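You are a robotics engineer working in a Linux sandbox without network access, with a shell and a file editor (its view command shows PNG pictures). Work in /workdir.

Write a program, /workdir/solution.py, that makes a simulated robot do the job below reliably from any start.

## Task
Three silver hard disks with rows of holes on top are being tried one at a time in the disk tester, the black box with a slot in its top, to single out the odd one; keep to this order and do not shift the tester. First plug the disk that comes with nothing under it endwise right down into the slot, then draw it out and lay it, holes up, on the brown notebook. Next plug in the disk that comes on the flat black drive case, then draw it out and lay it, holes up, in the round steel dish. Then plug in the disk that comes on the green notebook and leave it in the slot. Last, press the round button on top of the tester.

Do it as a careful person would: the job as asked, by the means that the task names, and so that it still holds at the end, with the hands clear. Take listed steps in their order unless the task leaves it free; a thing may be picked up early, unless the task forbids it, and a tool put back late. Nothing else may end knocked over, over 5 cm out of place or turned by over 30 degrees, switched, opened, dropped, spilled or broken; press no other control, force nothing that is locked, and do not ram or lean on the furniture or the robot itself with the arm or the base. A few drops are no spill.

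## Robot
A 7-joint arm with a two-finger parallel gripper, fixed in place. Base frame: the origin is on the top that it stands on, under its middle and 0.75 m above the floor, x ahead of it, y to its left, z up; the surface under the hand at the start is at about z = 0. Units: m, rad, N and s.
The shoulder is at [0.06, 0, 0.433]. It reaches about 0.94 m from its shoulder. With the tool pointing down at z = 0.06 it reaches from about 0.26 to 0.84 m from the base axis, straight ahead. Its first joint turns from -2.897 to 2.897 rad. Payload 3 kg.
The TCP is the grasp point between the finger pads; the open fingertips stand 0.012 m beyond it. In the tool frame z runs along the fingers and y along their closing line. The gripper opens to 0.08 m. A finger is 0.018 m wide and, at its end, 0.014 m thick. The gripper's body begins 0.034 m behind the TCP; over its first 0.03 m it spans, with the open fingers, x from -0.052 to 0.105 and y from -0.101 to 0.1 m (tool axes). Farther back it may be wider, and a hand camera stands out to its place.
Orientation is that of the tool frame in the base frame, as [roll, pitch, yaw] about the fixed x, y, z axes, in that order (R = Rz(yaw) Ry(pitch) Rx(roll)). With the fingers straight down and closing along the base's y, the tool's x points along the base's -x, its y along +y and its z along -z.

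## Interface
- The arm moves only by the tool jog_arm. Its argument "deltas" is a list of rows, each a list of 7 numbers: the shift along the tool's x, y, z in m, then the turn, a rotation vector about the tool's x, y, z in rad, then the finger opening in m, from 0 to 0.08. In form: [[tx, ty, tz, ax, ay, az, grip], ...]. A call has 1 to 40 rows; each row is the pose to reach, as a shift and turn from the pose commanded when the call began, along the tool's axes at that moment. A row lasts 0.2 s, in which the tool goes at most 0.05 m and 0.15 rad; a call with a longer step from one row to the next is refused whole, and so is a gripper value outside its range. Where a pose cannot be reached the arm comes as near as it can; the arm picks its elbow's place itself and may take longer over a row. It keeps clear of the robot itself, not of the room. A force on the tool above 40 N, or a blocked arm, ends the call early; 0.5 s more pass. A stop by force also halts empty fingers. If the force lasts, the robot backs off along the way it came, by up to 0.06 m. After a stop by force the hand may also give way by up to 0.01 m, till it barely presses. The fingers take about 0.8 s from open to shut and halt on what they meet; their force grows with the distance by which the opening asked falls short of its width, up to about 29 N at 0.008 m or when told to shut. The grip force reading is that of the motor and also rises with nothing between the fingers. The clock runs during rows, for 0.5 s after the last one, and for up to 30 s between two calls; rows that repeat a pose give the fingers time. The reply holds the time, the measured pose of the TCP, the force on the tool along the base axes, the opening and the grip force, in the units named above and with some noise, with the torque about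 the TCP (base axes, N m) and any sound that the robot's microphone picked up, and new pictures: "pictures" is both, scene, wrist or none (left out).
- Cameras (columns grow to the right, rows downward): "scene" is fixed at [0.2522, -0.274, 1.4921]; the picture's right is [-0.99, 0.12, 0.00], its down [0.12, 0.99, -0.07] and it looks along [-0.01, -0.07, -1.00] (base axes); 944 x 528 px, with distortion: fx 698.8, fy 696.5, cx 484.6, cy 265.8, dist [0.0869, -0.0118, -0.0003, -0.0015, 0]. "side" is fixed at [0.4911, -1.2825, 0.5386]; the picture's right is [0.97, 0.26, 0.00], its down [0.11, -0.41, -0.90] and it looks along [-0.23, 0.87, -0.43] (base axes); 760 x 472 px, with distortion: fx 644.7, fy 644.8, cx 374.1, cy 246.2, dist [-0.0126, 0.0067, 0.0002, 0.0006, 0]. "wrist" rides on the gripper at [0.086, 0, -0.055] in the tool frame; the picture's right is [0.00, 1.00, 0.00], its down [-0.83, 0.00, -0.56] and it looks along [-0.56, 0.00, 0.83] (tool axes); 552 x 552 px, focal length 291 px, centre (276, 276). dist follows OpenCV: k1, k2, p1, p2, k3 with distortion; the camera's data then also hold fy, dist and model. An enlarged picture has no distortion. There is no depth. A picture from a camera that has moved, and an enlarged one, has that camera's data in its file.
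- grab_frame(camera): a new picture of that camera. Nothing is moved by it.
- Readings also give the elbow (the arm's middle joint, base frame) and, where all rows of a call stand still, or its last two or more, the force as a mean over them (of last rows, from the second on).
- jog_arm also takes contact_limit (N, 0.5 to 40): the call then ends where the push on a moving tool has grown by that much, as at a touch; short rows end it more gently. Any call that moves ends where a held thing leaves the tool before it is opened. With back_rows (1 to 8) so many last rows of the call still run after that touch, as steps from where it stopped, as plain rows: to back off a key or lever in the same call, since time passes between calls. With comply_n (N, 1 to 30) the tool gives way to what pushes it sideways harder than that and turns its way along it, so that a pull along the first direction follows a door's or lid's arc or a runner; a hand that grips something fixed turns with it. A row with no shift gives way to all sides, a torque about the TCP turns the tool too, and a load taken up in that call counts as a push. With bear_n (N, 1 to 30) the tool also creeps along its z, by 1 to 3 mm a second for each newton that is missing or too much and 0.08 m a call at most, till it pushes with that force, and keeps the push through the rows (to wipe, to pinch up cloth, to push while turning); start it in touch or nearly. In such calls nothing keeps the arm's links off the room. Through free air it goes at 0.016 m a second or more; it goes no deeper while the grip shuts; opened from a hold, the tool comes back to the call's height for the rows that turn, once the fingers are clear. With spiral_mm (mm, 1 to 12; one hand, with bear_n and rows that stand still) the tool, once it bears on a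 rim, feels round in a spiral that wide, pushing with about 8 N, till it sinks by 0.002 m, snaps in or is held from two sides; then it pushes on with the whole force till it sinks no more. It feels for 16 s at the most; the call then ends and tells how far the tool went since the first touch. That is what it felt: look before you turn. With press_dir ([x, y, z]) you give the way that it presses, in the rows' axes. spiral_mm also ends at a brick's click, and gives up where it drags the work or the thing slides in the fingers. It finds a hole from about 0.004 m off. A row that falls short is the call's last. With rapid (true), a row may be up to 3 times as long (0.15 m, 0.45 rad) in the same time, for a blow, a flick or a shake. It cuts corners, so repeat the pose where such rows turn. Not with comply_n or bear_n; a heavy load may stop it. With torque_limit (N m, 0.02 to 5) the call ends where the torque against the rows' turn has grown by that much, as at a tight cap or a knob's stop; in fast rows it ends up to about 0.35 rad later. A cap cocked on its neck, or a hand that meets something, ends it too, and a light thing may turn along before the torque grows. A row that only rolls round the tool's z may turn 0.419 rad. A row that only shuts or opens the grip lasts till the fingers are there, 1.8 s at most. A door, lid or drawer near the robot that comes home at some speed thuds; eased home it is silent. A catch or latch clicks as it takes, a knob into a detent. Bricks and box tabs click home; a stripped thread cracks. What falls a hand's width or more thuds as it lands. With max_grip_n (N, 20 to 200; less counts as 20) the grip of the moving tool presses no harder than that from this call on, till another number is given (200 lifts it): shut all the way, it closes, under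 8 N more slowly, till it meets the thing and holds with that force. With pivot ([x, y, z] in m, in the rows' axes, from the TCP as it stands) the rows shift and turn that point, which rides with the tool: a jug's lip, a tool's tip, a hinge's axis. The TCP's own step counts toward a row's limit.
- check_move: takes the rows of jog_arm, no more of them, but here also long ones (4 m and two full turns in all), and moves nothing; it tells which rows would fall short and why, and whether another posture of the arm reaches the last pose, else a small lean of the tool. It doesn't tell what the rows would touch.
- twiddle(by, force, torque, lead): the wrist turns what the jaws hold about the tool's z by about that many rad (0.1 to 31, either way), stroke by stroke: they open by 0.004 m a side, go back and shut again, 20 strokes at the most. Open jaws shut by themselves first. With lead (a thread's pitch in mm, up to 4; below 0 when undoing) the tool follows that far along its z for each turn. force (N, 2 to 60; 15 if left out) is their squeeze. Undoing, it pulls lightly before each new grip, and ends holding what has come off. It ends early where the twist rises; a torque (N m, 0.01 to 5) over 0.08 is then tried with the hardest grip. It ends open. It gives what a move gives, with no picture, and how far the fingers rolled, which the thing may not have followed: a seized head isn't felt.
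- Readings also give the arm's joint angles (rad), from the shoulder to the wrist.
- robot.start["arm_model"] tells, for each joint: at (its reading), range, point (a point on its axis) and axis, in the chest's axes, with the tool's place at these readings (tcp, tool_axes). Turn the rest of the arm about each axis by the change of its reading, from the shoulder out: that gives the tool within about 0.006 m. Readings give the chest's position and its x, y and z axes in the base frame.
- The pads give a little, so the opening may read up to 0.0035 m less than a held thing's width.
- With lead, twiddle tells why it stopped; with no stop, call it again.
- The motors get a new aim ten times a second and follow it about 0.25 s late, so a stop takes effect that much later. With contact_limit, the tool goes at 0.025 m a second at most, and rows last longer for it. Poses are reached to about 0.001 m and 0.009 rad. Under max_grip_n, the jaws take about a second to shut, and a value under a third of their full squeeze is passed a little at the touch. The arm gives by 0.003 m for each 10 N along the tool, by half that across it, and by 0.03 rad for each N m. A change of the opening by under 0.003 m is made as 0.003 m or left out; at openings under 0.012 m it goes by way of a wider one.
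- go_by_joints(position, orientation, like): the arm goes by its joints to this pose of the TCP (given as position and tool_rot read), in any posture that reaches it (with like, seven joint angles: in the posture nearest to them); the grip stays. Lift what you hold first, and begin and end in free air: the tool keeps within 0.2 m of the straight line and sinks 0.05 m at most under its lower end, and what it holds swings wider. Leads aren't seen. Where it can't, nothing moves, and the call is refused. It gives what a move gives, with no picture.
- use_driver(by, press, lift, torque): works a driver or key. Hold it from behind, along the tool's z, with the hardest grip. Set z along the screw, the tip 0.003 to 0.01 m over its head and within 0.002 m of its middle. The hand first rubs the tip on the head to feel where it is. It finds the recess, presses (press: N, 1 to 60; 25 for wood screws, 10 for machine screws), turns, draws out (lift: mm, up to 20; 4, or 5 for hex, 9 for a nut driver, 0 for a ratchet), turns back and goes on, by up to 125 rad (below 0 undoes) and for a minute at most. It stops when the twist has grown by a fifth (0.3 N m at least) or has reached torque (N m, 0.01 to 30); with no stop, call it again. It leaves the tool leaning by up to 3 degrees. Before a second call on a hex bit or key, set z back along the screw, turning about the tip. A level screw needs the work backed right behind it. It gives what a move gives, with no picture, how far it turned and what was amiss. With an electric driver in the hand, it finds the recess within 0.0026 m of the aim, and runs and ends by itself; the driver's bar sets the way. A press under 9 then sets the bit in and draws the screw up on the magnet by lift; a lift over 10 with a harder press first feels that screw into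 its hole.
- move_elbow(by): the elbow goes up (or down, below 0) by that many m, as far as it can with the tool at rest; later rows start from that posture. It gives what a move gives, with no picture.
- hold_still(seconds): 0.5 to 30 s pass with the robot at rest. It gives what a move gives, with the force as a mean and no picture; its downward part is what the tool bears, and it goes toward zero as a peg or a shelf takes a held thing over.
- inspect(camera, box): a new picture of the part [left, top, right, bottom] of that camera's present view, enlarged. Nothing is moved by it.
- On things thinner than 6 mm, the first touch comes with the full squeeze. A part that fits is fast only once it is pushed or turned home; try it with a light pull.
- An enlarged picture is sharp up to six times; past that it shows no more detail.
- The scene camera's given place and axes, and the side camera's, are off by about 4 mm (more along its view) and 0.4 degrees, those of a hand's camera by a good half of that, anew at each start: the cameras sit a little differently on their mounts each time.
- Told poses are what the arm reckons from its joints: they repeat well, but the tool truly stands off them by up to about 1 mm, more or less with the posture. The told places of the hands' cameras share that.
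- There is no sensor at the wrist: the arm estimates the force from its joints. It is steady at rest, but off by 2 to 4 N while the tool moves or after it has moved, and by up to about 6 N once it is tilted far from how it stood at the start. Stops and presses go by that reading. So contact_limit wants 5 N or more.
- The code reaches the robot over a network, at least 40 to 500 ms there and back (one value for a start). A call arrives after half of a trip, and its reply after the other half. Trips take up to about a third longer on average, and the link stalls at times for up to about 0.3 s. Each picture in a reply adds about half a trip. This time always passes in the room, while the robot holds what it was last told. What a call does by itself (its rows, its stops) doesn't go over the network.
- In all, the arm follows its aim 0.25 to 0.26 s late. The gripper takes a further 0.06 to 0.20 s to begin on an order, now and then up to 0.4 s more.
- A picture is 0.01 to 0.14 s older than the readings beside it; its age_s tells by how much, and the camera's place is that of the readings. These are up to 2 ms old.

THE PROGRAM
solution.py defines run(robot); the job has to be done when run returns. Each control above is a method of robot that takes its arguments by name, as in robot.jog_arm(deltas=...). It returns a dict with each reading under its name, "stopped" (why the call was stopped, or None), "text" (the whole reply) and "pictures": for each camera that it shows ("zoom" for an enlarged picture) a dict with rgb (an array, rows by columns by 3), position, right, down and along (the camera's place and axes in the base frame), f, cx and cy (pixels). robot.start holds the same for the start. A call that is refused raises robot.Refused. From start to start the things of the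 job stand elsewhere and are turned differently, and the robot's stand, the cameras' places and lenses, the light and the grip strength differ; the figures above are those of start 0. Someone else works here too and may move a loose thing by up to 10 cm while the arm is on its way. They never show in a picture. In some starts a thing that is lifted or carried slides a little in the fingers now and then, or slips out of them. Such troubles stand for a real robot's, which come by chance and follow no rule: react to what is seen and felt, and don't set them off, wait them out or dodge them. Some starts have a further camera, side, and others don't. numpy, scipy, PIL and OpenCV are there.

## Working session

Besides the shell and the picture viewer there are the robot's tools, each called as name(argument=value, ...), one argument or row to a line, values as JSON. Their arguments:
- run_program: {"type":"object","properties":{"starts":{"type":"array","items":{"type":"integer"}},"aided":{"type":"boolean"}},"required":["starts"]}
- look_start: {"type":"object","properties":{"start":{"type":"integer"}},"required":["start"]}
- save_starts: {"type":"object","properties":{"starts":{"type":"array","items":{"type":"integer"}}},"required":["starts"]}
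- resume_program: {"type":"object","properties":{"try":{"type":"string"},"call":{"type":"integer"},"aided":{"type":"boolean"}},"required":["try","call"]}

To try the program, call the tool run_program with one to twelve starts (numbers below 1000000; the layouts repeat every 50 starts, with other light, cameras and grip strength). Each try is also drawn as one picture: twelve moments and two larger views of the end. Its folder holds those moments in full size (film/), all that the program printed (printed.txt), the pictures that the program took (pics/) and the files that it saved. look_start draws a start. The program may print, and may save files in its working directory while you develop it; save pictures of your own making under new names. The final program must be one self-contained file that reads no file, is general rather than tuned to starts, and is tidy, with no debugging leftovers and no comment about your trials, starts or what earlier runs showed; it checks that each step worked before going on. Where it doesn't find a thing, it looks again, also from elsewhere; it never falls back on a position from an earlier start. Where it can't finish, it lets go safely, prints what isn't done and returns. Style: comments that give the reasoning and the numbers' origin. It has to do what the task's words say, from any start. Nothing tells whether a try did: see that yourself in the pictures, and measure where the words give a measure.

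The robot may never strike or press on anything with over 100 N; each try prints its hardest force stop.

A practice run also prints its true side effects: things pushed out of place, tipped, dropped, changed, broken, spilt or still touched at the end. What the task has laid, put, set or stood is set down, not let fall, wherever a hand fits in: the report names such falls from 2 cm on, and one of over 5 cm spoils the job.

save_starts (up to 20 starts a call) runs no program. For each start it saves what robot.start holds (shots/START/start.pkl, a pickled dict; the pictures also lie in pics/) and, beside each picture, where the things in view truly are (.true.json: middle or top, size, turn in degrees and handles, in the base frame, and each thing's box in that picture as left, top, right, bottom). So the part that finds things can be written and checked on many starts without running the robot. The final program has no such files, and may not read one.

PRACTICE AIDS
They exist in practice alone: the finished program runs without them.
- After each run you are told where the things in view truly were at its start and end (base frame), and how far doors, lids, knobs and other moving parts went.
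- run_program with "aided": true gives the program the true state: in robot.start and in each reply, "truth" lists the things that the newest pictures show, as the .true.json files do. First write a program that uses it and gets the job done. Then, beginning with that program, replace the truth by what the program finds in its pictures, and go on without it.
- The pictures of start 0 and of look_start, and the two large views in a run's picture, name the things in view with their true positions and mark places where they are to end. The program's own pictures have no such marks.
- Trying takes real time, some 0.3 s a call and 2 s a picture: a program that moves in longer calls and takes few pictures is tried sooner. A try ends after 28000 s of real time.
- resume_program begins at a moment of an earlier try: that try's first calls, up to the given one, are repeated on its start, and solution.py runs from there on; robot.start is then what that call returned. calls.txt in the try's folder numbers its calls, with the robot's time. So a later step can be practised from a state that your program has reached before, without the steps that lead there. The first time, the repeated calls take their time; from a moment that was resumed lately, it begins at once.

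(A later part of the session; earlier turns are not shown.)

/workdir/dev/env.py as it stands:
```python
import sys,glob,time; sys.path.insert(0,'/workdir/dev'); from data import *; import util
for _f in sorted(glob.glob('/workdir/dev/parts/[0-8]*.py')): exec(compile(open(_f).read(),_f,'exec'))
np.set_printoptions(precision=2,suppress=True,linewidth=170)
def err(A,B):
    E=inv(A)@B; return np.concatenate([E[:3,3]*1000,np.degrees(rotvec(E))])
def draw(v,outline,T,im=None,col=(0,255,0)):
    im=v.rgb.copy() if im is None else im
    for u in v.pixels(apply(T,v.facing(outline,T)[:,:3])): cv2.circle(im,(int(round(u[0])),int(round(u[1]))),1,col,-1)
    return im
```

```bash
cd /workdir; sed -n 261,700p dev/parts/60_job.py
```

```text
            under = level(*T[:2, 3], height, yaw_of(T))
            disk.pose, disk.lost = under @ HOLES_UP, False
            self.supports.append((under, [-0.046, -0.071, -height], [0.046, 0.061, 0]))
            self.spots.append(under @ shift(-0.005 * Y))

    def survey(self):
        if self.bench is None:
            self.find(self.tester)
            self.bench = self.tester.pose
        if self.disks[0].pose is None:
            self.sort_disks()
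        for thing in (self.notebook, self.dish):
            if thing.lost:
                self.find(thing)

    def calibrate(self):
        """The hand camera's told place is off by some millimetres, and the open fingers have only 4 mm
        to spare at each side of a disk. So look at the first disk from several sides."""
        disk, sightings = self.disks[0], []
        for yaw, tip in np.radians([(0, 0), (45, 0), (45, 35), (-45, 35), (-45, 0), (90, 20), (-90, 20), (180, 20)]):
            T = disk.pose @ turn(yaw * Z) @ turn(-tip * X) @ raised(FLAT_GRIP, 0.08)
            if len(sightings) < 5 and np.isfinite(self.plan([T])[0]):
                self.travel([T])
                view = self.look()
                if self.sight(disk, view) > 0.015:
                    sightings = []
                sightings.append((view, view.fit(DISK, disk.pose, disk.spread)[1]))
        if len(sightings) < 3:
            raise Trouble("too few views of the first disk")
        self.eyes.calibrate(sightings)

    def view_tester(self):
        """A picture of the tester from the front, with the hand well clear of it."""
        self.travel([self.in_front(raised(self.tester.pose @ SEATED @ END_GRIP, OVER_SLOT + 0.01), 0.1)])
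        return self.look()

    def register(self):
        """All that a fixed camera showed is off together, by up to 2 cm, which is as much as the hand
        has to spare under the shelf. A close look at the tester takes that error out."""
        self.sight(self.tester, self.view_tester())
        if beside(self.tester.pose, self.bench) < 0.03:  # else someone has moved it
            correction, self.bench = self.tester.pose @ inv(self.bench), self.tester.pose
            correction[2, 3] = 0
            self.spots = [correction @ spot for spot in self.spots]
            self.supports = [(correction @ T, low, high) for T, low, high in self.supports]
            for thing in (self.notebook, self.dish, *self.disks[1:]):
                thing.pose = correction @ thing.pose

    # ------------------------------------------------------------ taking and setting down

    def clear_of(self, points, boxes):
        """Whether points can come down to their place without meeting a box. The last 3 mm are left
        out, since a box that they are to rest on may be that much off."""
        column = points + np.arange(0.003, 0.035, 0.005)[:, None, None] * Z
        return gaps(column, boxes).min() > 0.0005

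    def above(self, goal, distance):
        """The pose from which the open fingers come down on goal, square to their closing line."""
        return shift(distance * unit(Z - goal[2, 1] * goal[:3, 1])) @ goal

    def approach(self, goal):
        """Tool poses from which a disk is looked at and then taken at goal."""
        return [self.above(goal, OVER_SLOT if self.over_slot(goal) else 0.07), goal]

    def around(self, disk):
        """Boxes round everything but a disk and what it lies in."""
        return [box for box in self.room() + self.loose(disk) if box_gap(disk.pose[:3, 3], *box) > 0]

    def choose_grip(self, disk, wanted):
        """The wanted grip if there is room for it, else one from which the disk can be stood up, else
        any, else None."""
        if self.in_slot(disk):
            return END_GRIP
        usual, best = [wanted, FLAT_GRIP, END_GRIP, BACK_GRIP], (7, None)
        for rank, option in enumerate(usual + ODD_GRIPS):
            goal = disk.pose @ option
            fingers = apply(goal, FINGERS)
            if (goal[2, 2] < -0.4 and fingers[:, 2].min() > -0.002 and self.clear_of(fingers, self.around(disk))
                    and not any(option is other for other in self.blocked)):
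                cost = self.plan(self.approach(goal), disk, rounds=2)[0]
                if rank < len(usual) and cost < 7:
                    return option
                best = min(best, (cost, option), key=lambda pair: pair[0])
        return best[1]

    def stroke(self, disk, strokes):
        """The first of the strokes (point, way) that the shut fingertips have room for, as the tool's
        poses above the point, at it and at the end of the way."""
        leans = [(yaw, degrees) for yaw in YAWS for degrees in (0, 30, 45)]
        for point, way in strokes:
            paths = [[raised(T, 0.05), T, shift(way) @ T] for T in (fingertips(point, turn(yaw * Z)[:3, 0], degrees) for yaw, degrees in leans)]
            costs = [self.plan(path)[0] + degrees / 60 for path, (_, degrees) in zip(paths, leans)]
            if np.isfinite(min(costs)):
                return paths[np.argmin(costs)]
        raise Trouble(f"there is no room to reach {disk.name}")

    def room_to_take(self, flats, boxes):
        """For poses of a lying disk, the gap from the boxes to the hand, in the grip that leaves most."""
        hands = np.array([apply(option, np.vstack([HAND, FINGERS])) for option in [FLAT_GRIP, BACK_GRIP] + ODD_GRIPS
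                          if (flats[0] @ option)[2, 2] < 0])
        return np.array([min(gaps(apply(T, hands), boxes).max(), 0.02) - 0.5 * max(box_gap(T[:3, 3], self.bench, *CARRYING_SPACE), 0)
                         for T in flats])

    def drag(self, disk):
        """The hand is 20 cm wide, so a disk that has fallen close to something may allow no grip.
        Then it is slid to where there is more room, with the shut fingertips pressed on its top."""
        boxes, body = self.around(disk), apply(raised(disk.pose, 0.004), box_points(*DISK_BOX))
        rest = HOLES_UP if disk.pose[2, 2] > 0 else HOLES_DOWN
        flat = at_height(levelled(disk.pose, rest), rest[2, 3])
        ways = np.array([length * turn(yaw * Z)[:3, 0] for length in (0.03, 0.06, 0.09, 0.12) for yaw in YAWS])
        swept = np.array([gaps(body + np.linspace(0.1, 1, 10)[:, None, None] * way, boxes).min() for way in ways])
        worth = (self.room_to_take([shift(way) @ flat for way in ways], boxes) - 0.1 * np.linalg.norm(ways, axis=1)
                 + 5 * np.minimum(swept - min(gaps(body, boxes), 0.004), 0))  # it must not push anything along
        top = apply(disk.pose, [0, 0, rest[2, 3] - THICK])
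        path = self.stroke(disk, [(top, way) for way in ways[np.argsort(-worth)[:3]]])
        way = path[2][:3, 3] - path[1][:3, 3]
        self.touch(path, disk)
        self.arm.wipe(way, 8)
        return shift(way) @ flat

    def tip_over(self, disk):
        """The fingers cannot span a disk that stands on its long side. Such a one, or one that stands
        out of reach of any grip, is tipped over by its upper edge, toward the side with more room."""
        boxes, corners = self.around(disk), apply(disk.pose, box_points([-0.036, -HALF_LENGTH, -THICK], DISK_BOX[1], step=1))
        crest, foot = (corners[np.abs(corners[:, 2] - z) < 0.012].mean(0) for z in (corners[:, 2].max(), corners[:, 2].min()))
        options = []
        for side, rest in ((-1, HOLES_UP), (1, HOLES_DOWN)):
            ahead = side * unit(disk.pose[:3, 2] * [1, 1, 0])
            flat = pose(levelled(disk.pose, rest)[:3, :3], [*(foot + crest[2] / 2 * ahead)[:2], rest[2, 3]])
            worth = self.room_to_take([flat], boxes)[0] + 5 * min(gaps(apply(raised(flat, 0.01), box_points(*DISK_BOX)), boxes), 0)
            # Pushed 35 mm past its foot, it is far beyond its balance.
            options.append((worth - 0.002 * side, flat, crest - 0.035 * ahead - 0.01 * Z, ((foot - crest) @ ahead + 0.07) * ahead))
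        options.sort(key=lambda option: -option[0])
        path = self.stroke(disk, [option[2:] for option in options])
        self.withdraw()
        self.arm.fingers(SHUT)
        self.travel(path, disk)
        if not self.arm.lower(path[1], TOUCH + 2, 0.004):
            self.arm.lower(path[2], TOUCH + 2, 0.004)
        return next(flat for _, flat, _, way in options if way @ (path[2] - path[1])[:3, 3] > 0)

    def make_room(self, disk):
        disk.pose = self.tip_over(disk) if abs(disk.pose[2, 2]) < 0.45 else self.drag(disk)
        disk.lost, self.blocked = True, []
        self.rise()
        self.arm.fingers(OPEN)
        self.relocate(disk)

    def reach_round(self, disk, chosen):
        """Bring the open fingers round a disk, looking at it at each stage; tell whether it stayed put."""
        distance, angle = apart(self.arm.tool, disk.pose @ chosen)
        if not self.in_slot(disk) or distance > 0.01 or angle > 0.1:  # else they are still round it
            self.travel(self.approach(disk.pose @ chosen), disk)
            if self.sight(disk, self.look()) > 0.02:
                return False
            self.arm.move(self.above(disk.pose @ chosen, 0.03))
            if self.sight(disk, self.look()) > 0.006:
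                return False
            goal = disk.pose @ chosen
            self.arm.move(self.above(goal, 0.025), within=0.001)
            if self.arm.lower(goal, TOUCH + 2, 0.004, 0.003):
                if self.arm.tool[2, 3] > goal[2, 3] + 0.003:
                    if self.sight(disk, self.look()) < 0.004:
                        self.blocked.append(chosen)
                    raise Trouble(f"something is in the way of the fingers at {disk.name}")
                self.arm.lift(0.001)
        return self.sight(disk, self.look()) < 0.005

    def pick(self, disk, wanted):
        for _ in range(7):
            chosen = self.choose_grip(disk, wanted)
            if chosen is None:
                self.make_room(disk)
            elif self.reach_round(disk, chosen):
                break
        else:
            raise Trouble(f"{disk.name} cannot be taken")
        self.arm.fingers(SHUT)
        if not 0.066 < self.arm.opening < 0.075:
            raise Trouble(f"the fingers did not close on {disk.name}")
        self.arm.holding, self.blocked = True, []
        self.held, self.in_hand = disk, inv(self.arm.tool) @ disk.pose
        self.in_hand[1, 3] = 0  # the fingers have centred it
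        disk.laid = False
        if lean(disk.pose, HOLES_UP) < 0.01 and disk.pose[2, 3] < THICK + 0.002:
            self.spots.append(level(*disk.pose[:2, 3], 0, 0))  # where it lay flat, the bench is bare
        self.rise()
        self.look()

    def release(self):
        self.held = None
        self.arm.fingers(OPEN)

    def set_down(self, goal):
        """From above goal, lower the held disk until it is borne there, and let go once it sits straight."""
        for _ in range(4):
            self.look()
            aim = goal @ inv(self.in_hand)
            self.arm.move(raised(aim, 0.01), 0.015, within=0.001)
            borne = self.arm.lower(raised(aim, -0.008), TOUCH, slack=0.011)
            self.look()
            # A standing disk topples at 0.1 rad.
            if lean(self.held.pose, goal) < (0.03 if lean(goal, UPRIGHT) < 0.1 else 0.06):
                if not borne or abs(self.held.pose[2, 3] - goal[2, 3]) > 0.006:
                    raise Trouble(f"{self.held.name} is not borne where it should be")
                self.held.pose = self.held.settled(self.held.pose)
                return self.release()
            self.arm.lift(0.015)
        raise Trouble(f"{self.held.name} keeps turning in the fingers")

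    def put_aside(self, wanted):
        """Stand the held disk on a free spot, ready for the wanted grip. If the present grip does not
        allow that, lay it there, ready for a grip that does."""
        boxes, options = self.room() + self.loose(), []
        for rest, following in ((UPRIGHT, wanted), (HOLES_UP, FLAT_GRIP), (HOLES_DOWN, BACK_GRIP)):
            for spot in sorted(self.spots, key=lambda spot: spot[2, 3]):
                for goal in (spot @ turn(yaw * Z) @ rest for yaw in YAWS):
                    aim = goal @ inv(self.in_hand)
                    if aim[2, 2] < -0.3 and self.clear_of(apply(raised(goal, 0.001), box_points(*DISK_BOX, 0.01)), boxes):
                        cost, joints = self.plan([raised(aim, 0.065), aim])
                        if joints is not None:
                            options.append((cost + self.plan(self.approach(goal @ following), now=joints)[0], goal))
                cost, goal = min(options, key=lambda option: option[0], default=(np.inf, None))
                if cost < 6:
                    break
            if np.isfinite(cost):
                aim = goal @ inv(self.in_hand)
                self.travel([raised(aim, 0.065), aim])
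                return self.set_down(goal)
        raise Trouble(f"there is no room to put {self.held.name} aside")

    def obtain(self, disk, wanted):
        """Get a disk into the wanted grip, however it lies now."""
        for _ in range(4):
            self.pick(disk, wanted)
            distance, angle = apart(inv(self.in_hand), wanted)
            if distance < 0.01 and angle < 0.2:
                return
            self.put_aside(wanted)
        raise Trouble(f"{disk.name} does not come into the right grip")

    def touch(self, path, *but):
        """Shut the fingers and bring their tips from the path's first pose down on something at its second.
        Gives the force reading in free air."""
        self.withdraw()
        self.arm.fingers(SHUT)
        self.travel(path, *but)
        self.arm.move(raised(path[1], 0.006), within=0.001)
        free, self.arm.clicked = self.arm.push, False
        if not self.arm.lower(raised(path[1], -0.008), TOUCH, 0.0015, 0.011):
            raise Trouble("the fingertips met nothing")
        return free

    def press(self, point, force, degrees, height):
        """Press straight down on a point of the tester, coming from height above it. The tool leans
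        toward the front by degrees, which keeps the hand off the shelf and off a plugged disk."""
        aim = fingertips(point, self.tester.pose[:3, 1], degrees)
        free = self.touch([raised(aim, height), aim], *self.disks)
        if not self.arm.clicked:
            self.arm.bear(force, free)
        self.arm.move(raised(aim, height))
        self.arm.move(self.in_front(self.arm.tool))
        self.arm.fingers(OPEN)

    # ------------------------------------------------------------ the steps

    def insert(self):
        """Push the held disk down into the slot and let go. The slot leaves 1 mm to spare, so disk and
        slot are measured in one picture, in which the camera's errors cancel."""
        def aim():
            return self.tester.pose @ SEATED @ inv(self.in_hand)

        for _ in range(3):
            self.travel([self.in_front(raised(aim(), OVER_SLOT + 0.01)), raised(aim(), OVER_SLOT), aim()], self.tester)
            if self.sight(self.tester, self.look()) < 0.025:
                break
        for nudge in (0.0, 0.0005, -0.0005, 0.0):
            self.arm.move(self.in_front(raised(aim(), OVER_SLOT), 0.02))  # from here the disk does not hide the slot
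            self.sight(self.tester, self.look())
            self.arm.move(self.in_front(raised(aim(), OVER_SLOT - 0.005), nudge), 0.01, within=0.0003)
            free = self.arm.push
            self.arm.lower(at_height(self.arm.tool, aim()[2, 3] - 0.002), TOUCH + 3, 0.003, 0.01)
            # It meets its connector 4 mm short of home, and goes in at about 15 N.
            if self.arm.tool[2, 3] < aim()[2, 3] + 0.008:
                self.arm.bear(20, free)
                self.look()
                return self.release()
            self.arm.move(at_height(self.arm.tool, aim()[2, 3] + OVER_SLOT), 0.005)
            self.look()
        raise Trouble(f"{self.held.name} does not go into the slot")

    def proud(self, disk):
        """How far a disk in the slot is seen to stand above its seat."""
        self.sight(disk, self.look())
        if not self.in_slot(disk):
            raise Trouble(f"{disk.name} is not in the slot")
        return disk.pose[2, 3] - (self.tester.pose @ SEATED)[2, 3]

    def plug(self, disk):
        self.obtain(disk, END_GRIP)
        self.insert()
        if self.proud(disk) > 0.0018:
            # A weak grip slips before the connector gives, so push on the disk's end.
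            self.press(apply(disk.pose, [0, -HALF_LENGTH, -THICK / 2]), 25, 28, 0.01)
            self.travel(self.approach(disk.pose @ END_GRIP), disk)
            self.arm.move(disk.pose @ END_GRIP, 0.01)
            if self.proud(disk) > 0.0028:
                raise Trouble(f"{disk.name} does not go right down")

    def lies_on(self, disk, target):
        """Whether a disk is seen to lie, holes up, on the notebook or in the dish."""
        if not disk.laid:
            return False
        options = [level(*disk.pose[:3, 3] + 0.085 * Z, yaw) @ FLAT_GRIP for yaw in yaw_of(disk.pose) + YAWS]
        self.travel([min(options, key=lambda T: self.plan([T])[0])])
        view = self.look()
        self.sight(disk, view)
        view.hide(disk.pose, DISK_BOX)
        self.sight(target, view)
        height = disk.pose[2, 3] - THICK - target.seat
        return beside(disk.pose, target.pose) < target.leeway and lean(disk.pose, HOLES_UP) < 0.2 and abs(height) < 0.008

    def place_on(self, target):
        """The handiest pose for the held disk in the middle of the target; along the notebook if it can be."""
        def cost(goal):
            aim = goal @ inv(self.in_hand)
            askew = abs(goal[:3, 0] @ target.pose[:3, 1]) if target is self.notebook else 0
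            return self.plan([raised(aim, OVER_PLACE), aim])[0] + askew

        # With its tab, the disk's middle lies 3 mm behind that of its face.
        return min((target.pose @ level(0, 0, target.seat, yaw) @ shift(0.003 * Y) @ HOLES_UP for yaw in YAWS), key=cost)

    def lay(self, disk, target):
        if self.lies_on(disk, target):
            return
        self.obtain(disk, FLAT_GRIP)
        for _ in range(3):
            # From right above, the disk hides the target, so it is looked at from one side first.
            goal = self.place_on(target)
            asides = [goal @ shift([side * 0.11, back, 0.1]) @ inv(self.in_hand) for side in (1, -1) for back in (-0.03, -0.07)]
            self.travel([min(asides, key=lambda T: self.plan([T])[0])])
            if self.sight(target, self.look()) > 0.03:
                continue
            goal = self.place_on(target)
            aim = goal @ inv(self.in_hand)
            self.travel([raised(aim, OVER_PLACE), aim])
            self.arm.move(raised(aim, 0.035))
            # The dish is wide enough to show round the disk, and must not be met by its rim.
            if target is self.notebook or self.sight(target, self.look()) < 0.01:
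                self.set_down(shift([*(target.pose[:2, 3] - apply(goal, -0.003 * Y)[:2]), 0]) @ goal)
                disk.laid = True
                break
        if not self.lies_on(disk, target):
            raise Trouble(f"{disk.name} does not lie right on {target.name}")

    def push_button(self):
        view = self.view_tester()
        view.hide(self.disks[2].pose, (DISK_BOX[0], [0.036, SLOT_FLOOR + HALF_LENGTH - TESTER_TOP, 0]))
        self.sight(self.tester, view)
        self.press(apply(self.tester.pose, BUTTON), 22, 35, 0.03)
        if not self.arm.clicked:
            raise Trouble("the button did not click")

    # ------------------------------------------------------------ when something goes wrong

    def free_hand(self):
        """End with open, empty fingers; a held disk is set down first."""
        if self.held and not self.arm.holding:
            self.held.pose, self.held.lost, self.held = self.arm.tool @ self.in_hand, True, None
        if self.held:
            try:
                self.put_aside(END_GRIP if apart(inv(self.in_hand), END_GRIP)[1] < 0.5 else FLAT_GRIP)
            except Dropped:
                return self.free_hand()
            except Trouble:
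                self.arm.holding = False
                self.arm.lower(at_height(self.arm.tool, 0.0), TOUCH + 2, 0.004)
                self.held.pose, self.held.lost, self.held = self.arm.tool @ self.in_hand, True, None
        self.arm.fingers(OPEN)
        self.rise()

    def recover(self):
        self.free_hand()
        for thing in self.things:
            if thing.lost and thing.pose is not None:
                self.relocate(thing)

    def persist(self, step, *things):
        """Try a step until it works, looking again after each failure. Tells whether it worked."""
        patience = 24  # a slip is chance and costs little of it; other failures tend to repeat
        while patience > 0:
            try:
                if patience < 24:
                    self.recover()
                step(*things)
                return True
            except Trouble as trouble:
                print(f"Trouble: {trouble}.")
                patience -= 1 if isinstance(trouble, Dropped) else 3
        return False

    def stand_clear(self):
        self.free_hand()
        self.withdraw()


def run(robot):
    job = Job(robot)
    first, second, third = job.disks
    steps = [("find the things", job.survey),
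             ("check the hand camera", job.calibrate),
             ("measure the tester's place", job.register),
             ("plug in the first disk", job.plug, first),
             ("lay it on the brown notebook", job.lay, first, job.notebook),
             ("plug in the second disk", job.plug, second),
             ("lay it in the dish", job.lay, second, job.dish),
             ("plug in the third disk", job.plug, third),
             ("see that the first disk is still on the notebook", job.lay, first, job.notebook),
             ("see that the second disk is still in the dish", job.lay, second, job.dish),
             ("press the button", job.push_button)]
    while steps and job.persist(*steps[0][1:]):
        steps.pop(0)
    try:
        job.stand_clear()
    except Trouble as trouble:
        print(f"The hand could not be drawn back: {trouble}.")
    print("Not done: " + "; ".join(step[0] for step in steps) + "." if steps else "The job is done.")
```

```bash
cd /workdir; cat dev/hook.py dev/stress.py dev/sub.py dev/rep.sh dev/pics.py dev/mkresume.py; ls; ls dev; ls runs 2>/dev/null | tail -50
```

```text
# ======== development hook
import time, pickle, traceback
np.set_printoptions(precision=1, suppress=True, linewidth=200)
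_L = open('log.txt', 'w'); _S = dict(n=0, t=0, truth=None, depth=0, pic=0)
def _log(*a):
    print(f"[{_S['n']:3d} {_S['t']:5.0f}]", ' ' * _S['depth'], *a, file=_L, flush=True)
_NAMES = {'Disk': 'spare disk', 'Tester': 'disk tester bay', 'Notebook': 'brown notebook', 'Dish': 'steel parts dish'}
def _err(thing, T):
    ts = [t for t in _S['truth'] or [] if t['name'] == _NAMES[type(thing).__name__]]
    if not ts: return ''
    c = apply(T, {'Disk': [0, -0.005, -0.005], 'Tester': [0, 0, 0.02], 'Notebook': [0, 0, 0.004], 'Dish': [0, 0, 0.021]}[type(thing).__name__])
    t = min(ts, key=lambda t: np.linalg.norm(t.get('centre', t.get('top')) - c)); e = (c - t.get('centre', t.get('top'))) * 1000
    return f"err {e}" + (f" tilt {np.degrees(np.arccos(np.clip(T[2,2],-1,1))):.1f}/{t['tilt']}" if 'tilt' in t and isinstance(thing, Disk) else '') + (' <<<' if np.abs(e).max() > 4.5 else '')
_call = Arm.call
def _c(self, control, **k):
    _S['n'] += 1
    inner = self.robot
    class P:
        Refused = inner.Refused
        def __getattr__(s, name):
            def f(**kk):
                r = getattr(inner, name)(**kk); _S['t'] = r.get('t') or _S['t']
                if r.get('pictures'): _S['pic'] += 1
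                if r.get('truth') and r.get('pictures'): _S['truth'] = r['truth']
                h = [l for l in r['text'].splitlines() if l.startswith('heard')]
                if h or (r.get('stopped') and 'as much as was asked' not in r['stopped']): _log('>>', name, r.get('stopped'), h)
                if name == 'go_by_joints' and self.holding and _S.get('job') and _S['job'].bench is not None: _S.setdefault('way', []).append(apply(inv(_S['job'].bench), r['position']))
                return r
            return f
    self.robot = P()
    try: return _call(self, control, **k)
    finally: self.robot = inner
Arm.call = _c
def _wrap(cls, name, after=None, quiet=False):
    f = getattr(cls, name)
    def g(self, *a, **k):
        if not quiet: _log(name, *[x.name for x in a if isinstance(x, Thing)]); _S['depth'] += 1
        try:
            r = f(self, *a, **k)
            if after: after(self, r, *a, **k)
            return r
        except Trouble as e:
            if not getattr(e, 'told', 0): e.told = 1; _log('TROUBLE in', name, ':', e, 'pic', _S['pic'], 'scores', np.round(_S.get('sc', [])[-4:], 2).tolist())
            raise
        finally:
            if not quiet: _S['depth'] -= 1
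    setattr(cls, name, g)
def _b(j, T): return (apply(inv(j.bench), T[:3, 3]) if j.bench is not None else T[:3, 3]) * 1000
_wrap(View, 'track', lambda v, r, *a, **k: _S.setdefault('sc', []).append(r[0]), True)
def _sc():
    s = _S.get('sc', []); _S['sc'] = []; return f'{s[0]:.2f}' + (f' max {max(s):.2f} n{len(s)}' if len(s) > 1 else '') if s else ''
def _look(j, v):
    if j.held:
        g = min((FLAT_GRIP, END_GRIP, BACK_GRIP), key=lambda g: apart(g, inv(j.in_hand))[1]); e = twist(j.in_hand @ g)
        _log('look pic', _S['pic'], _sc(), 'in hand', e[:3] * 1000, np.degrees(e[3:]), _err(j.held, j.held.pose))
_wrap(Job, 'look', _look, True)
_wrap(Job, 'sight', lambda j, r, t, v: _log('sight', t.name, 'pic', _S['pic'], _sc(), f'moved {r*1000:.1f}', 'at', _b(j, t.pose), _err(t, t.pose)), True)
_wrap(Arm, 'wipe', lambda a, r, w, f: _log('wipe', w * 1000, a.push), True)
_wrap(Eyes, 'search', lambda e, r, t, v, cam, *a, **k: _log('search', t.name, cam, 'pic', _S['pic'], np.round(_S.pop('sc', []), 2).tolist()[-14:], '->', [(round(float(s), 2), (T[:3, 3] * 1000).round().tolist(), _err(t, T)) for s, T, _ in r]), True)
_wrap(Eyes, 'calibrate', lambda e, r, s: _log('mount', len(s), twist(e.mount)[:3] * 1000, np.round(np.degrees(twist(e.mount)[3:]), 2).tolist()), True)
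_wrap(Arm, 'lower', lambda a, r, h, *x, **k: _log('lower', r, f'left {(a.tool[2,3]-h[2,3])*1000:.1f} F {a.push}'), True)
_wrap(Arm, 'bear', lambda a, r, f, free: _log('bear', f'z {a.tool[2,3]*1000:.1f} F {a.push} free {free} click {a.clicked}'), True)
def _tr(j, r, poses, *b):
    w = np.array(_S.pop('way', [[0, 0, 0]])) * 1000
    _log('travel', _b(j, j.arm.tool), 'q', j.arm.joints, f'gap {j.planner.clearance(j.arm.joints, j.room())[0]*1000:.0f}', f'carry Ymin {w[:,1].min():.0f} Xmax {w[:,0].max():.0f} zmax {w[:,2].max():.0f}' if j.held else '')
_wrap(Job, 'travel', _tr, True)
_wrap(Job, 'proud', lambda j, r, d: _log(f'proud {r*1000:.1f}'), True)
_wrap(Job, 'choose_grip', lambda j, r, *a: _log('grip', [i for i, g in enumerate([FLAT_GRIP, END_GRIP, BACK_GRIP] + ODD_GRIPS) if g is r]), True)
for _n in 'survey calibrate register drag tip_over plug lay pick put_aside set_down insert press push_button recover find'.split(): _wrap(Job, _n)
_wrap(Job, 'lies_on', lambda j, r, d, t: _log('lies_on', r, f'{beside(d.pose,t.pose)*1000:.1f} z {(d.pose[2,3]-THICK-t.seat)*1000:.1f} lean {np.degrees(lean(d.pose,HOLES_UP)):.1f}'), True)
_init = Job.__init__
def _i(self, robot):
    _init(self, robot); _S['job'] = self
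Job.__init__ = _i
_wrap(Job, 'visit', lambda j, r, o: r or _log('visit failed'), True)


# ======== stress test: let the disk go at random moments
_R = np.random.default_rng(int(time.time())); _S['fuse'] = None
_call2 = Arm.call
def _c2(self, control, **k):
    if not self.holding: _S['fuse'] = None
    elif control in ('jog_arm', 'go_by_joints'):
        if _S['fuse'] is None:
            end = apart(inv(_S['job'].in_hand), END_GRIP)[1] < 0.5
            _S['fuse'] = int(_R.integers(1, 11 if end else 9)) if _R.random() < (P_END if end else P_FLAT) else 999
        _S['fuse'] -= 1
        if _S['fuse'] == 0:
            if control == 'jog_arm': k['deltas'] = k['deltas'][:1 + int(_R.integers(len(k['deltas'])))]
            _call2(self, control, **k); self.holding = False
            _call2(self, 'jog_arm', deltas=[[0.0] * 6 + [0.076]] * 2); _call2(self, 'jog_arm', deltas=[[0.0] * 6 + [0.076]] * 2)
            _log('INJECT at', _b(_S['job'], self.tool), control)
            raise Dropped('injected')
    return _call2(self, control, **k)
Arm.call = _c2
P_END, P_FLAT = 0.6, 0.25
def run(robot):
    job = Job(robot); d = job.disks[0]
    steps = [(job.survey,), (job.calibrate,), (job.register,)] + [(job.plug, d), (job.lay, d, job.notebook), (job.plug, d), (job.lay, d, job.dish)]
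    for n, s in enumerate(steps):
        if not job.persist(*s): print('FAILED at step', n); break
    job.stand_clear()
def sub(p,pairs):
    p='/workdir/dev/parts/'+p; s=open(p).read()
    for a,b in pairs:
        if isinstance(a,tuple): a=s[s.index(a[0]):s.index(a[1],s.index(a[0]))]
        assert s.count(a)==1,(s.count(a),a)
        s=s.replace(a,b)
    open(p,'w').write(s)
#!/bin/bash
# rep.sh run-prefix : short report
cd /workdir; for d in runs/$1_start*; do echo "== $d"; grep -a -E "INJECT|wipe|tip_over|TROUBLE|<<<|passed its limit|blocked|thud|proud [2-9]|lies_on False [0-9]?[0-9]\.|grip \[([2-9]|[0-9][0-9])|moved ([0-9]{2,})" $d/log.txt | grep -a -v -E "search.*(scene|side) pic.*err \[[^]]*\][^<]*<<<" | sed -E 's/ +/ /g; s/; the commanded pose.*one//; s/the (first|second|third) disk/\1/g' | cut -c1-${2:-130} | head -${3:-25}; done
import sys; sys.path.insert(0,'/workdir/dev'); from data import *
import json
def files(run): return [f for f in sorted(glob.glob(f'/workdir/runs/{run}/pics/*.png')) if not f.split('/')[-1].startswith('000')]
def pic(run,n):
    f=files(run)[n-1]; p=json.load(open(f[:-4]+'.json')); p['rgb']=cv2.imread(f)[...,::-1].copy(); p['file']=f; return p
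if __name__=='__main__':
    ims=[]
    for a in sys.argv[2:]:
        r,ns=a.split(':')
        for n in ns.split(','):
            im=cv2.resize(pic(r,int(n))['rgb'],(420,420),interpolation=cv2.INTER_AREA); cv2.putText(im,f'{r[-7:]}:{n}',(3,14),0,.5,(255,255,0)); ims.append(im)
    sheet(ims,int(sys.argv[1]))
"""mkresume.py RUN GRIP STEPS [disk]: builds solution.py to go on from just after a drop in that run."""
import sys,re,pickle,base64,subprocess; sys.path.insert(0,'/workdir/dev'); import util, numpy as np
run,grip,steps=sys.argv[1:4]; k=int(sys.argv[4]) if len(sys.argv)>4 else 0
n=int(run.split('start')[1])%50; st=util.start(n); o,ex,ey=util.bench(n)
log=open(f'/workdir/runs/{run}/log.txt').read(); m=re.search(r'mount \d \[([^]]*)\] \[([^]]*)\]',log)
mount=[float(x)/1000 for x in m[1].split()]+[np.radians(float(x)) for x in m[2].split(',')]
def last(name):
    m=re.search(rf'search {name} .*-> \[\([\d.]+, \[([^]]*)\]',log); return [float(x)/1000 for x in m[1].split(',')]
nb=[t for t in util.truth(n) if t['name']=='brown notebook']
S=dict(st={a:(np.array(st[a]).tolist() if a!='arm_model' else {b:np.array(v).tolist() for b,v in st[a].items()}) for a in ('arm_model','chest axes','chest position','position','tool_rot')},cams=list(st['pictures']),o=o.tolist(),ex=ex.tolist(),mount=[float(x) for x in mount],nb=last('the brown notebook'),nbyaw=float(np.radians(nb[0]['yaw'])) if nb else 0,dish=last('the dish'))
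open('/tmp/res.py','w').write(f'''
_RS = {S!r}
def run(robot):
    now = dict(robot.start); robot.start.update(_RS['st']); robot.start['pictures'] = dict.fromkeys(_RS['cams'])
    job = Job(robot); job.arm.note(now); B = job.bench = job.tester.pose = axes(np.array(_RS['ex']), Z, _RS['o'])
    job.eyes.mount = motion(np.array(_RS['mount'])); job.notebook.pose = level(*_RS['nb'][:2], 0, _RS['nbyaw']); job.dish.pose = level(*_RS['dish'][:2], 0, 0)
    for d, x, h in zip(job.disks, (-.1, .05, .22), (0, .016, .007)):
        under = B @ level(x, -.48, h, 0); d.pose = under @ HOLES_UP
        job.supports.append((under, [-0.046, -0.071, -h], [0.046, 0.061, 0])); job.spots.append(under @ shift(-0.005 * Y))
    for t in job.things: t.lost = False
    d = job.disks[{k}]; d.pose, d.lost = job.arm.tool @ inv({grip}_GRIP), True
    job.recover()
    for s in {steps!r}.split(','):
        if not job.persist(*dict(plug=(job.plug, d), nb=(job.lay, d, job.notebook), dish=(job.lay, d, job.dish), get=(job.obtain, d, END_GRIP))[s]): print('FAILED', s); break
    job.stand_clear()
''')
print(subprocess.run(['/workdir/dev/build.sh','dev/hook.py','/tmp/res.py'],capture_output=True,text=True))
__pycache__
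dev
pics
runs
shots
solution.py
start0
tools_list.py
tools_list2.py
aid0.py
aid1.py
aid2.py
build.sh
data.py
env.py
exp1.py
exp2.py
exp3.py
exp4.py
exp5.py
exp6.py
exp7.py
expc.py
hook.py
kin.py
lib0.py
meas1.py
meas2.py
meas3.py
mkresume.py
mock.py
mont.py
parts
pics.py
plan0.py
rep.sh
slides.py
stress.py
sub.py
t_end.py
t_kin.py
t_mask.py
t_ov.py
t_plan.py
t_plan2.py
t_plan3.py
t_post.py
t_print.py
t_quad.py
t_search.py
t_tab.py
t_things.py
t_track.py
util.py
x1.py
003_start6
004_start6
005_start6
006_start6
007_start6
008_start6
009_start6
010_start6
011_start6
012_start6
013_start6
014_start6
015_start6
016_start6
017_start0
017_start1
017_start2
017_start3
017_start4
017_start5
018_start0
019_start0
020_start0
021_start1
021_start3
021_start4
022_start2
022_start4
022_start5
022_start6
022_start7
022_start8
023_start2
023_start6
023_start7
023_start8
024_start6
025_start10
025_start6
025_start7
025_start9
026_start7
027_start6
028_start6
029_start9
030_start11
030_start12
030_start13
030_start14
031_start11
```

```bash
cd /workdir; python3 dev/pics.py 3 029_start9:8 030_start12:53,60 030_start14:39,156 030_start13:53; cat dev/t_print.py | head -60; cat dev/util.py | head -60; cat dev/data.py
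```

```text
exec(open('/workdir/dev/env.py').read()); from pics import pic, files
import pickle
d=Disk('d'); out=[]
PRINT=np.array([[x,y,-0.0095] for x in np.linspace(-0.022,0.022,23) for y in np.linspace(-0.034,-0.018,9)])
def ink(v,T):
    px=v.pixels(apply(T,PRINT)); seen=v.sample(v.free,px)[0]>0
    return np.hypot(v.sample(v.slope_x,px),v.sample(v.slope_y,px))[0][seen].mean() if seen.mean()>0.3 else np.nan
for r in sys.argv[2:]:
    for n in range(1,len(files(r))+1):
        p=pic(r,n)
        if 'wrist' not in p['file']: continue
        v=View(p)
        g=[T for T in v.leaning_disks() if unit(v.camera[:3,3]-T[:3,3])@T[:3,2]<-.25]
        g=sorted([v.fit(DISK,T,d.spread) for T in g],key=lambda x:-x[0])
        for s,T in Eyes.distinct([x for x in g if x[0]>.55]):
            s,T=v.track(DISK,T,d.spread)
            if s<.62: continue
            a,b=ink(v,T),ink(v,T@turn(np.pi*Z))
            if b>a: T=T@turn(np.pi*Z); a,b=b,a
            G=np.array([[[x,y,-.0095] for x in np.arange(-.05,.05,.001)] for y in np.arange(-.07,.07,.001)])
            im=v.sample(v.rgb,v.pixels(apply(T,G)))[:,::-1].copy(); out.append((s,a/b,a,r,n,im))
pickle.dump(out,open(sys.argv[1],'wb'))
import numpy as np, pickle, json, glob, cv2
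X,Y,Z=np.eye(3)
def truth(s):
    seen={}
    for f in glob.glob(f'/workdir/shots/{s}/pics/*.true.json'):
        for t in json.load(open(f))['things']:
            seen[(t['name'],tuple(t.get('centre',t.get('top'))))]=t
    return [seen[k] for k in sorted(seen)]
def start(s): return pickle.load(open(f'/workdir/shots/{s}/start.pkl','rb'))
def bench(s):
    bay=[t for t in truth(s) if t['name']=='disk tester bay'][0]; a=np.radians(bay['yaw'])
    return np.array(bay['top'][:2]+[0.]),np.array([np.cos(a),np.sin(a),0]),np.array([-np.sin(a),np.cos(a),0])
def project(pic,P):
    d=np.atleast_2d(P)-pic['position']; c=d@np.array([pic['right'],pic['down'],pic['along']]).T
    x,y=c[:,0]/c[:,2],c[:,1]/c[:,2]
    if 'dist' in pic:
        k1,k2,p1,p2,k3=pic['dist']; r=np.minimum(x*x+y*y,2); g=1+k1*r+k2*r*r+k3*r**3
        x,y=x*g+2*p1*x*y+p2*(r+2*x*x),y*g+p1*(r+2*y*y)+2*p2*x*y
    return np.column_stack([pic['cx']+pic['f']*x,pic['cy']+pic.get('fy',pic['f'])*y])
def rect(pic,o,ex,ey,xr,yr,res):
    xs=np.arange(xr[0],xr[1],res); ys=np.arange(yr[1],yr[0],-res)
    G=np.array(o)+xs[None,:,None]*ex+ys[:,None,None]*ey
    uv=project(pic,G.reshape(-1,3)).reshape(len(ys),len(xs),2).astype(np.float32)
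    return cv2.remap(pic['rgb'],uv[...,0]-.5,uv[...,1]-.5,cv2.INTER_CUBIC)[...,::-1].copy(),xs,ys
def grid(im,xs,ys,st=0.01):
    res=xs[1]-xs[0]
    for k in range(-100,100):
        v=k*st
        if xs[0]<=v<=xs[-1]:
            c=int(round((v-xs[0])/res)); im[:,c]=(im[:,c]*0.7+np.array([0,70,0] if k else [0,0,100])).clip(0,255)
            if k%2==0: cv2.putText(im,str(int(round(v*1000))),(c-8,12),0,0.35,(0,255,255))
        if ys[-1]<=v<=ys[0]:
            c=int(round((ys[0]-v)/res)); im[c]=(im[c]*0.7+np.array([0,70,0] if k else [0,0,100])).clip(0,255)
            if k%2==0: cv2.putText(im,str(int(round(v*1000))),(0,c+4),0,0.35,(0,255,255))
    return im
import pickle,glob,cv2,numpy as np
def load(f):
    d=pickle.load(open(f,'rb')); p=d['pic']
    if p['rgb'].ndim<3 or p['rgb'].shape[-1]!=3: p['rgb']=cv2.imdecode(p['rgb'],1)
    d['file']=f; return d
def find(run,tag): return sorted(glob.glob(f'/workdir/runs/{run}/*_{tag}.pkl'))
def sheet(ims,cols,out='/tmp/m.png',size=None):
    if size: ims=[cv2.resize(i,size,interpolation=cv2.INTER_AREA) for i in ims]
    h=max(i.shape[0] for i in ims); w=max(i.shape[1] for i in ims); rows=-(-len(ims)//cols); S=np.zeros((rows*h,cols*w,3),np.uint8)
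    for k,i in enumerate(ims): S[k//cols*h:k//cols*h+i.shape[0],k%cols*w:k%cols*w+i.shape[1]]=i
    cv2.imwrite(out,S[...,::-1])
```

View /tmp/m.png

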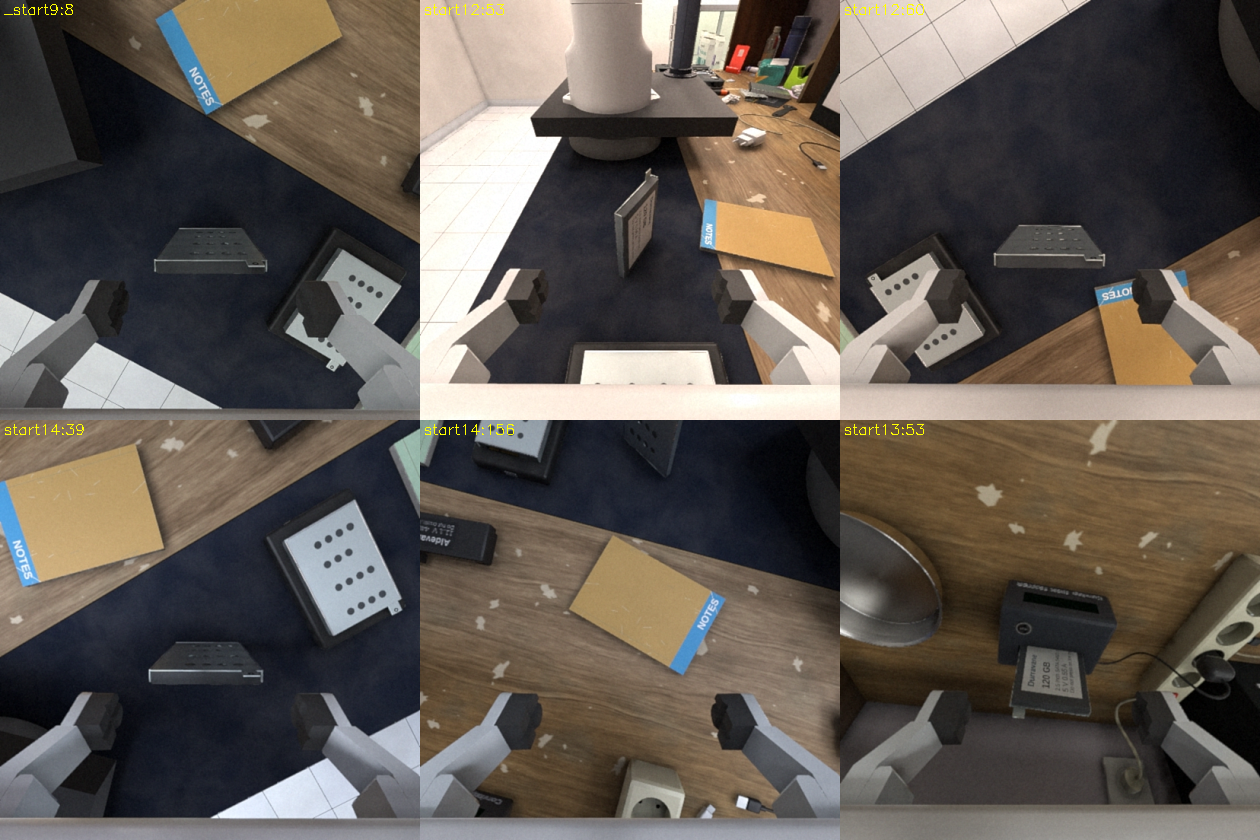

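View /workdir/start0/pics/000_side.png

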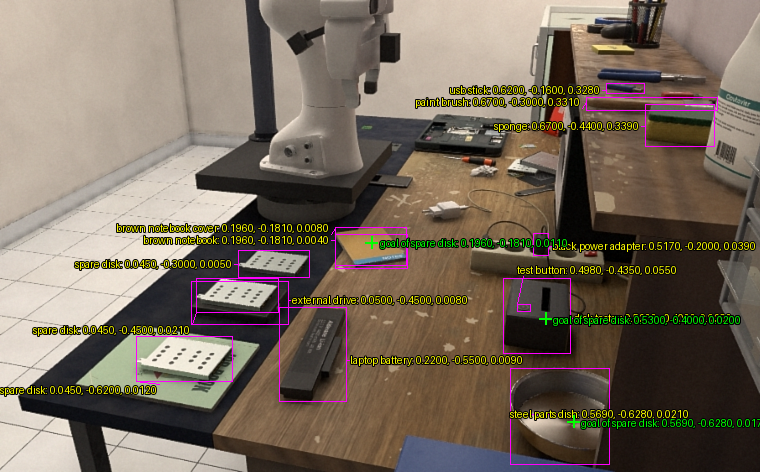

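```bash
cd /workdir; for d in runs/02[0-9]_start* runs/030*; do [ -f $d/log.txt ] && grep -a -B3 -A0 "left the tool\|slipped out" $d/log.txt | grep -a -v "^--" | sed -E 's/ +/ /g' | cut -c1-110 | sed "s|^|${d#runs/} |"; done | grep -a -v "TROUBLE" | head -70; ls runs/021_start1 runs/030_start14; sed -n 1,12p runs/021_start1/calls.txt | cut -c1-200
```

```text
021_start1 [ 54 53] sight the first disk pic 33 0.91 moved 0.8 at [-144.6 -461.1 9.6] err [-0.1 0.1 0. ] tilt 0.0/0
021_start1 [ 56 54] sight the first disk pic 34 0.94 moved 0.5 at [-144.8 -461.3 9.3] err [-0.4 0.1 -0.3] tilt 0.0/0
021_start1 [ 58 57] lower False left 0.3 F 0.1
021_start1 [ 60 60] >> jog_arm stopped in row 5: the held thing left the tool; the commanded pose is now the measured one
021_start1 [158 192] sight the first disk pic 57 0.93 moved 2.1 at [-143.5 -458.6 50.1] err [-1.1 -0.1 -0.5] tilt 90.0/90
021_start1 [160 194] sight the first disk pic 58 0.96 moved 0.4 at [-143.7 -458.7 50.3] err [-1.3 -0. -0.3] tilt 90.0/90
021_start1 [162 197] lower False left 0.2 F 0.7
021_start1 [164 200] >> jog_arm stopped in row 4: the held thing left the tool; the commanded pose is now the measured on
021_start1 [291 376] sight the second disk pic 89 0.95 moved 0.5 at [ -97.8 -476.9 50.2] err [-1.3 -0.2 -0.4] tilt 90.0/9
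021_start1 [293 379] lower False left 0.5 F 0.2
021_start1 [296 382] look pic 90 0.94 in hand [ 0.3 -0.3 0.1] [ 0.2 -0.1 -0.1] err [-0.9 0.2 -0. ] tilt 89.8/90
021_start1 [297 384] >> jog_arm stopped in row 3: the held thing left the tool; the commanded pose is now the measured on
021_start1 [337 436] lower False left -0.1 F 0.5
021_start1 [340 438] look pic 102 0.93 in hand [0.1 0.4 0.7] [ 0.1 0. -0.7] err [-0.1 0.1 -2. ] tilt 0.2/0
021_start1 [340 438] put_aside
021_start1 [343 446] >> go_by_joints the held thing left the tool; the commanded pose is now the measured one []
021_start3 [136 188] lower False left -0.2 F 1.8
021_start3 [139 191] look pic 41 0.98 in hand [-0.3 0.5 -0.1] [ 0.1 -0.1 0.1] err [ 0.9 0.6 -0.6] tilt 0.1/0
021_start3 [139 191] put_aside
021_start3 [140 193] >> jog_arm stopped in row 2: the held thing left the tool; the commanded pose is now the measured on
021_start3 [149 204] lower False left 0.2 F 0.4
021_start3 [152 207] look pic 45 0.98 in hand [0. 0.2 0.6] [ 0.1 0.2 -0.3] err [ 0.4 0.5 -0.5] tilt 0.2/0
021_start3 [152 207] put_aside
021_start3 [153 210] >> jog_arm stopped in row 2: the held thing left the tool; the commanded pose is now the measured on
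021_start3 [162 221] lower False left 0.2 F 1.3
021_start3 [165 224] look pic 49 0.98 in hand [0. 0.4 0. ] [ 0.2 -0.1 0.2] err [ 0.8 -0. 0.5] tilt 0.1/0
021_start3 [165 224] put_aside
021_start3 [167 229] >> go_by_joints the held thing left the tool; the commanded pose is now the measured one []
021_start4 [130 167] sight the second disk pic 39 0.94 moved 11.7 at [ 40.5 -491.1 28.2] err [-0.8 -1. 0.2] tilt 0.0/0
021_start4 [132 168] sight the second disk pic 40 0.97 moved 0.4 at [ 40.4 -490.9 27.8] err [-0.8 -0.8 -0.2] tilt 0.0/0
021_start4 [135 172] lower False left -0.2 F 4.2
021_start4 [137 175] >> jog_arm stopped in row 4: the held thing left the tool; the commanded pose is now the measured on
022_start4 [ 34 38] sight the first disk pic 18 0.98 moved 0.6 at [-109.9 -489.9 12. ] err [-0.2 -0.6 -0. ] tilt 0.0/0
022_start4 [ 37 41] look pic 19 0.97 in hand [-0.9 0.4 0.3] [-0.2 0.2 -0.5] err [-0.9 -0.9 -0.9] tilt 0.1/0
022_start4 [ 37 41] put_aside
022_start4 [ 38 45] >> jog_arm stopped in row 3: the held thing left the tool; the commanded pose is now the measured one
022_start4 [ 45 52] sight the first disk pic 22 0.96 moved 0.4 at [-107.5 -491.8 12. ] err [-0.1 -0.5 -0. ] tilt 0.0/0
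022_start4 [ 47 56] lower False left -0.1 F 2.3
022_start4 [ 48 56] sight the first disk pic 23 0.98 moved 0.1 at [-107.6 -491.9 12. ] err [-0.2 -0.5 -0. ] tilt 0.0/0
022_start4 [ 50 59] >> jog_arm stopped in row 4: the held thing left the tool; the commanded pose is now the measured one
022_start4 [287 378] sight the third disk pic 86 0.80 moved 0.7 at [-102.1 -491.3 53. ] err [ 0.4 -0. -0. ] tilt 90.0/90
022_start4 [290 382] look pic 87 0.87 in hand [-0.8 -0.6 1.7] [-0.1 0.3 -0.2] err [-0.1 -1.2 -2.1] tilt 89.8/90
022_start4 [290 382] insert
022_start4 [295 391] >> go_by_joints the held thing left the tool; the commanded pose is now the measured one []
023_start8 [ 39 43] sight the first disk pic 19 0.97 moved 0.3 at [ -97.6 -480.9 12. ] err [ 1.9 1. -0. ] tilt 0.0/0
023_start8 [ 42 46] look pic 20 0.98 in hand [-1.2 0.2 0.9] [0.1 0.5 0.3] err [ 2. 0.5 -1.2] tilt 0.6/0
023_start8 [ 42 46] put_aside
023_start8 [ 45 53] >> go_by_joints the held thing left the tool; the commanded pose is now the measured one []
025_start10 [ 49 58] sight the first disk pic 26 0.95 moved 0.1 at [-101.9 -479.7 12. ] err [-1.1 0.3 -0. ] tilt 0.0/0
025_start10 [ 52 61] look pic 27 0.96 in hand [-1.2 -0.2 0.9] [ 0. 0.1 -0. ] err [-1. -0.6 -1.8] tilt 0.2/0
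025_start10 [ 52 61] put_aside
025_start10 [ 57 72] >> go_by_joints the held thing left the tool; the commanded pose is now the measured one []
025_start9 [ 90 150] sight the first disk pic 30 0.96 moved 0.3 at [ 170.3 -381.1 28.9] err [ 1.3 0.2 -1.1] tilt 0.0/1
025_start9 [ 93 154] look pic 31 0.95 in hand [0.2 0.2 0.1] [ 0. -0.7 -0.2] err [ 1. 0.6 -0.4] tilt 0.9/1
025_start9 [ 93 154] put_aside
025_start9 [ 95 163] >> go_by_joints the held thing left the tool; the commanded pose is now the measured one []
025_start9 [138 240] sight the first disk pic 44 0.77 moved 0.6 at [ -94.1 -477.1 53. ] err [-1. 0.9 0. ] tilt 90.0/90
025_start9 [140 245] lower False left 0.2 F 1.5
025_start9 [141 245] sight the first disk pic 45 0.83 moved 1.2 at [ -94.4 -477.6 53. ] err [-1.6 0.7 -0. ] tilt 90.0/90
025_start9 [143 249] >> jog_arm stopped in row 5: the held thing left the tool; the commanded pose is now the measured on
025_start9 [226 402] sight the first disk pic 68 0.92 max 0.92 n2 moved 0.2 at [ -99.1 -484.9 2. ] err [ 0.3 0.5 -0. ] ti
025_start9 [229 406] look pic 69 0.90 in hand [-0.9 0. 0.9] [ 0.1 -0.4 0.5] err [ 0.1 0.5 -1.3] tilt 179.6/180
025_start9 [229 406] put_aside
025_start9 [235 421] >> go_by_joints the held thing left the tool; the commanded pose is now the measured one []
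025_start9 [384 678] sight the first disk pic 109 0.83 moved 0.8 at [ -96.6 -478.6 53. ] err [-0.9 0.7 -0. ] tilt 90.0/90
025_start9 [387 682] look pic 110 0.87 in hand [ 0. -0.8 1.5] [-0.1 0.1 -0.3] err [-0.3 0.4 -1.1] tilt 89.9/90
025_start9 [387 682] insert
025_start9 [388 686] >> go_by_joints the held thing left the tool; the commanded pose is now the measured one []
030_start14 [ 66 122] sight the first disk pic 25 0.95 moved 0.2 at [ -99.7 -479.1 12. ] err [ 0.4 -0.7 0. ] tilt 0.0/0
030_start14 [ 68 127] lower False left 0.4 F 1.0
runs/021_start1:
calls.txt
film
film.png
log.txt
pics
printed.txt
solution.py

runs/030_start14:
calls.txt
film
film.png
log.txt
pics
printed.txt
solution.py
1 0.1 s grab_frame
2 1.6 s inspect
3 1.9 s grab_frame
4 2.5 s inspect
5 2.9 s inspect
6 3.2 s inspect
7 3.5 s inspect
8 3.9 s inspect
9 4.2 s inspect
10 4.7 s grab_frame
11 5.4 s inspect
12 5.7 s grab_frame
```

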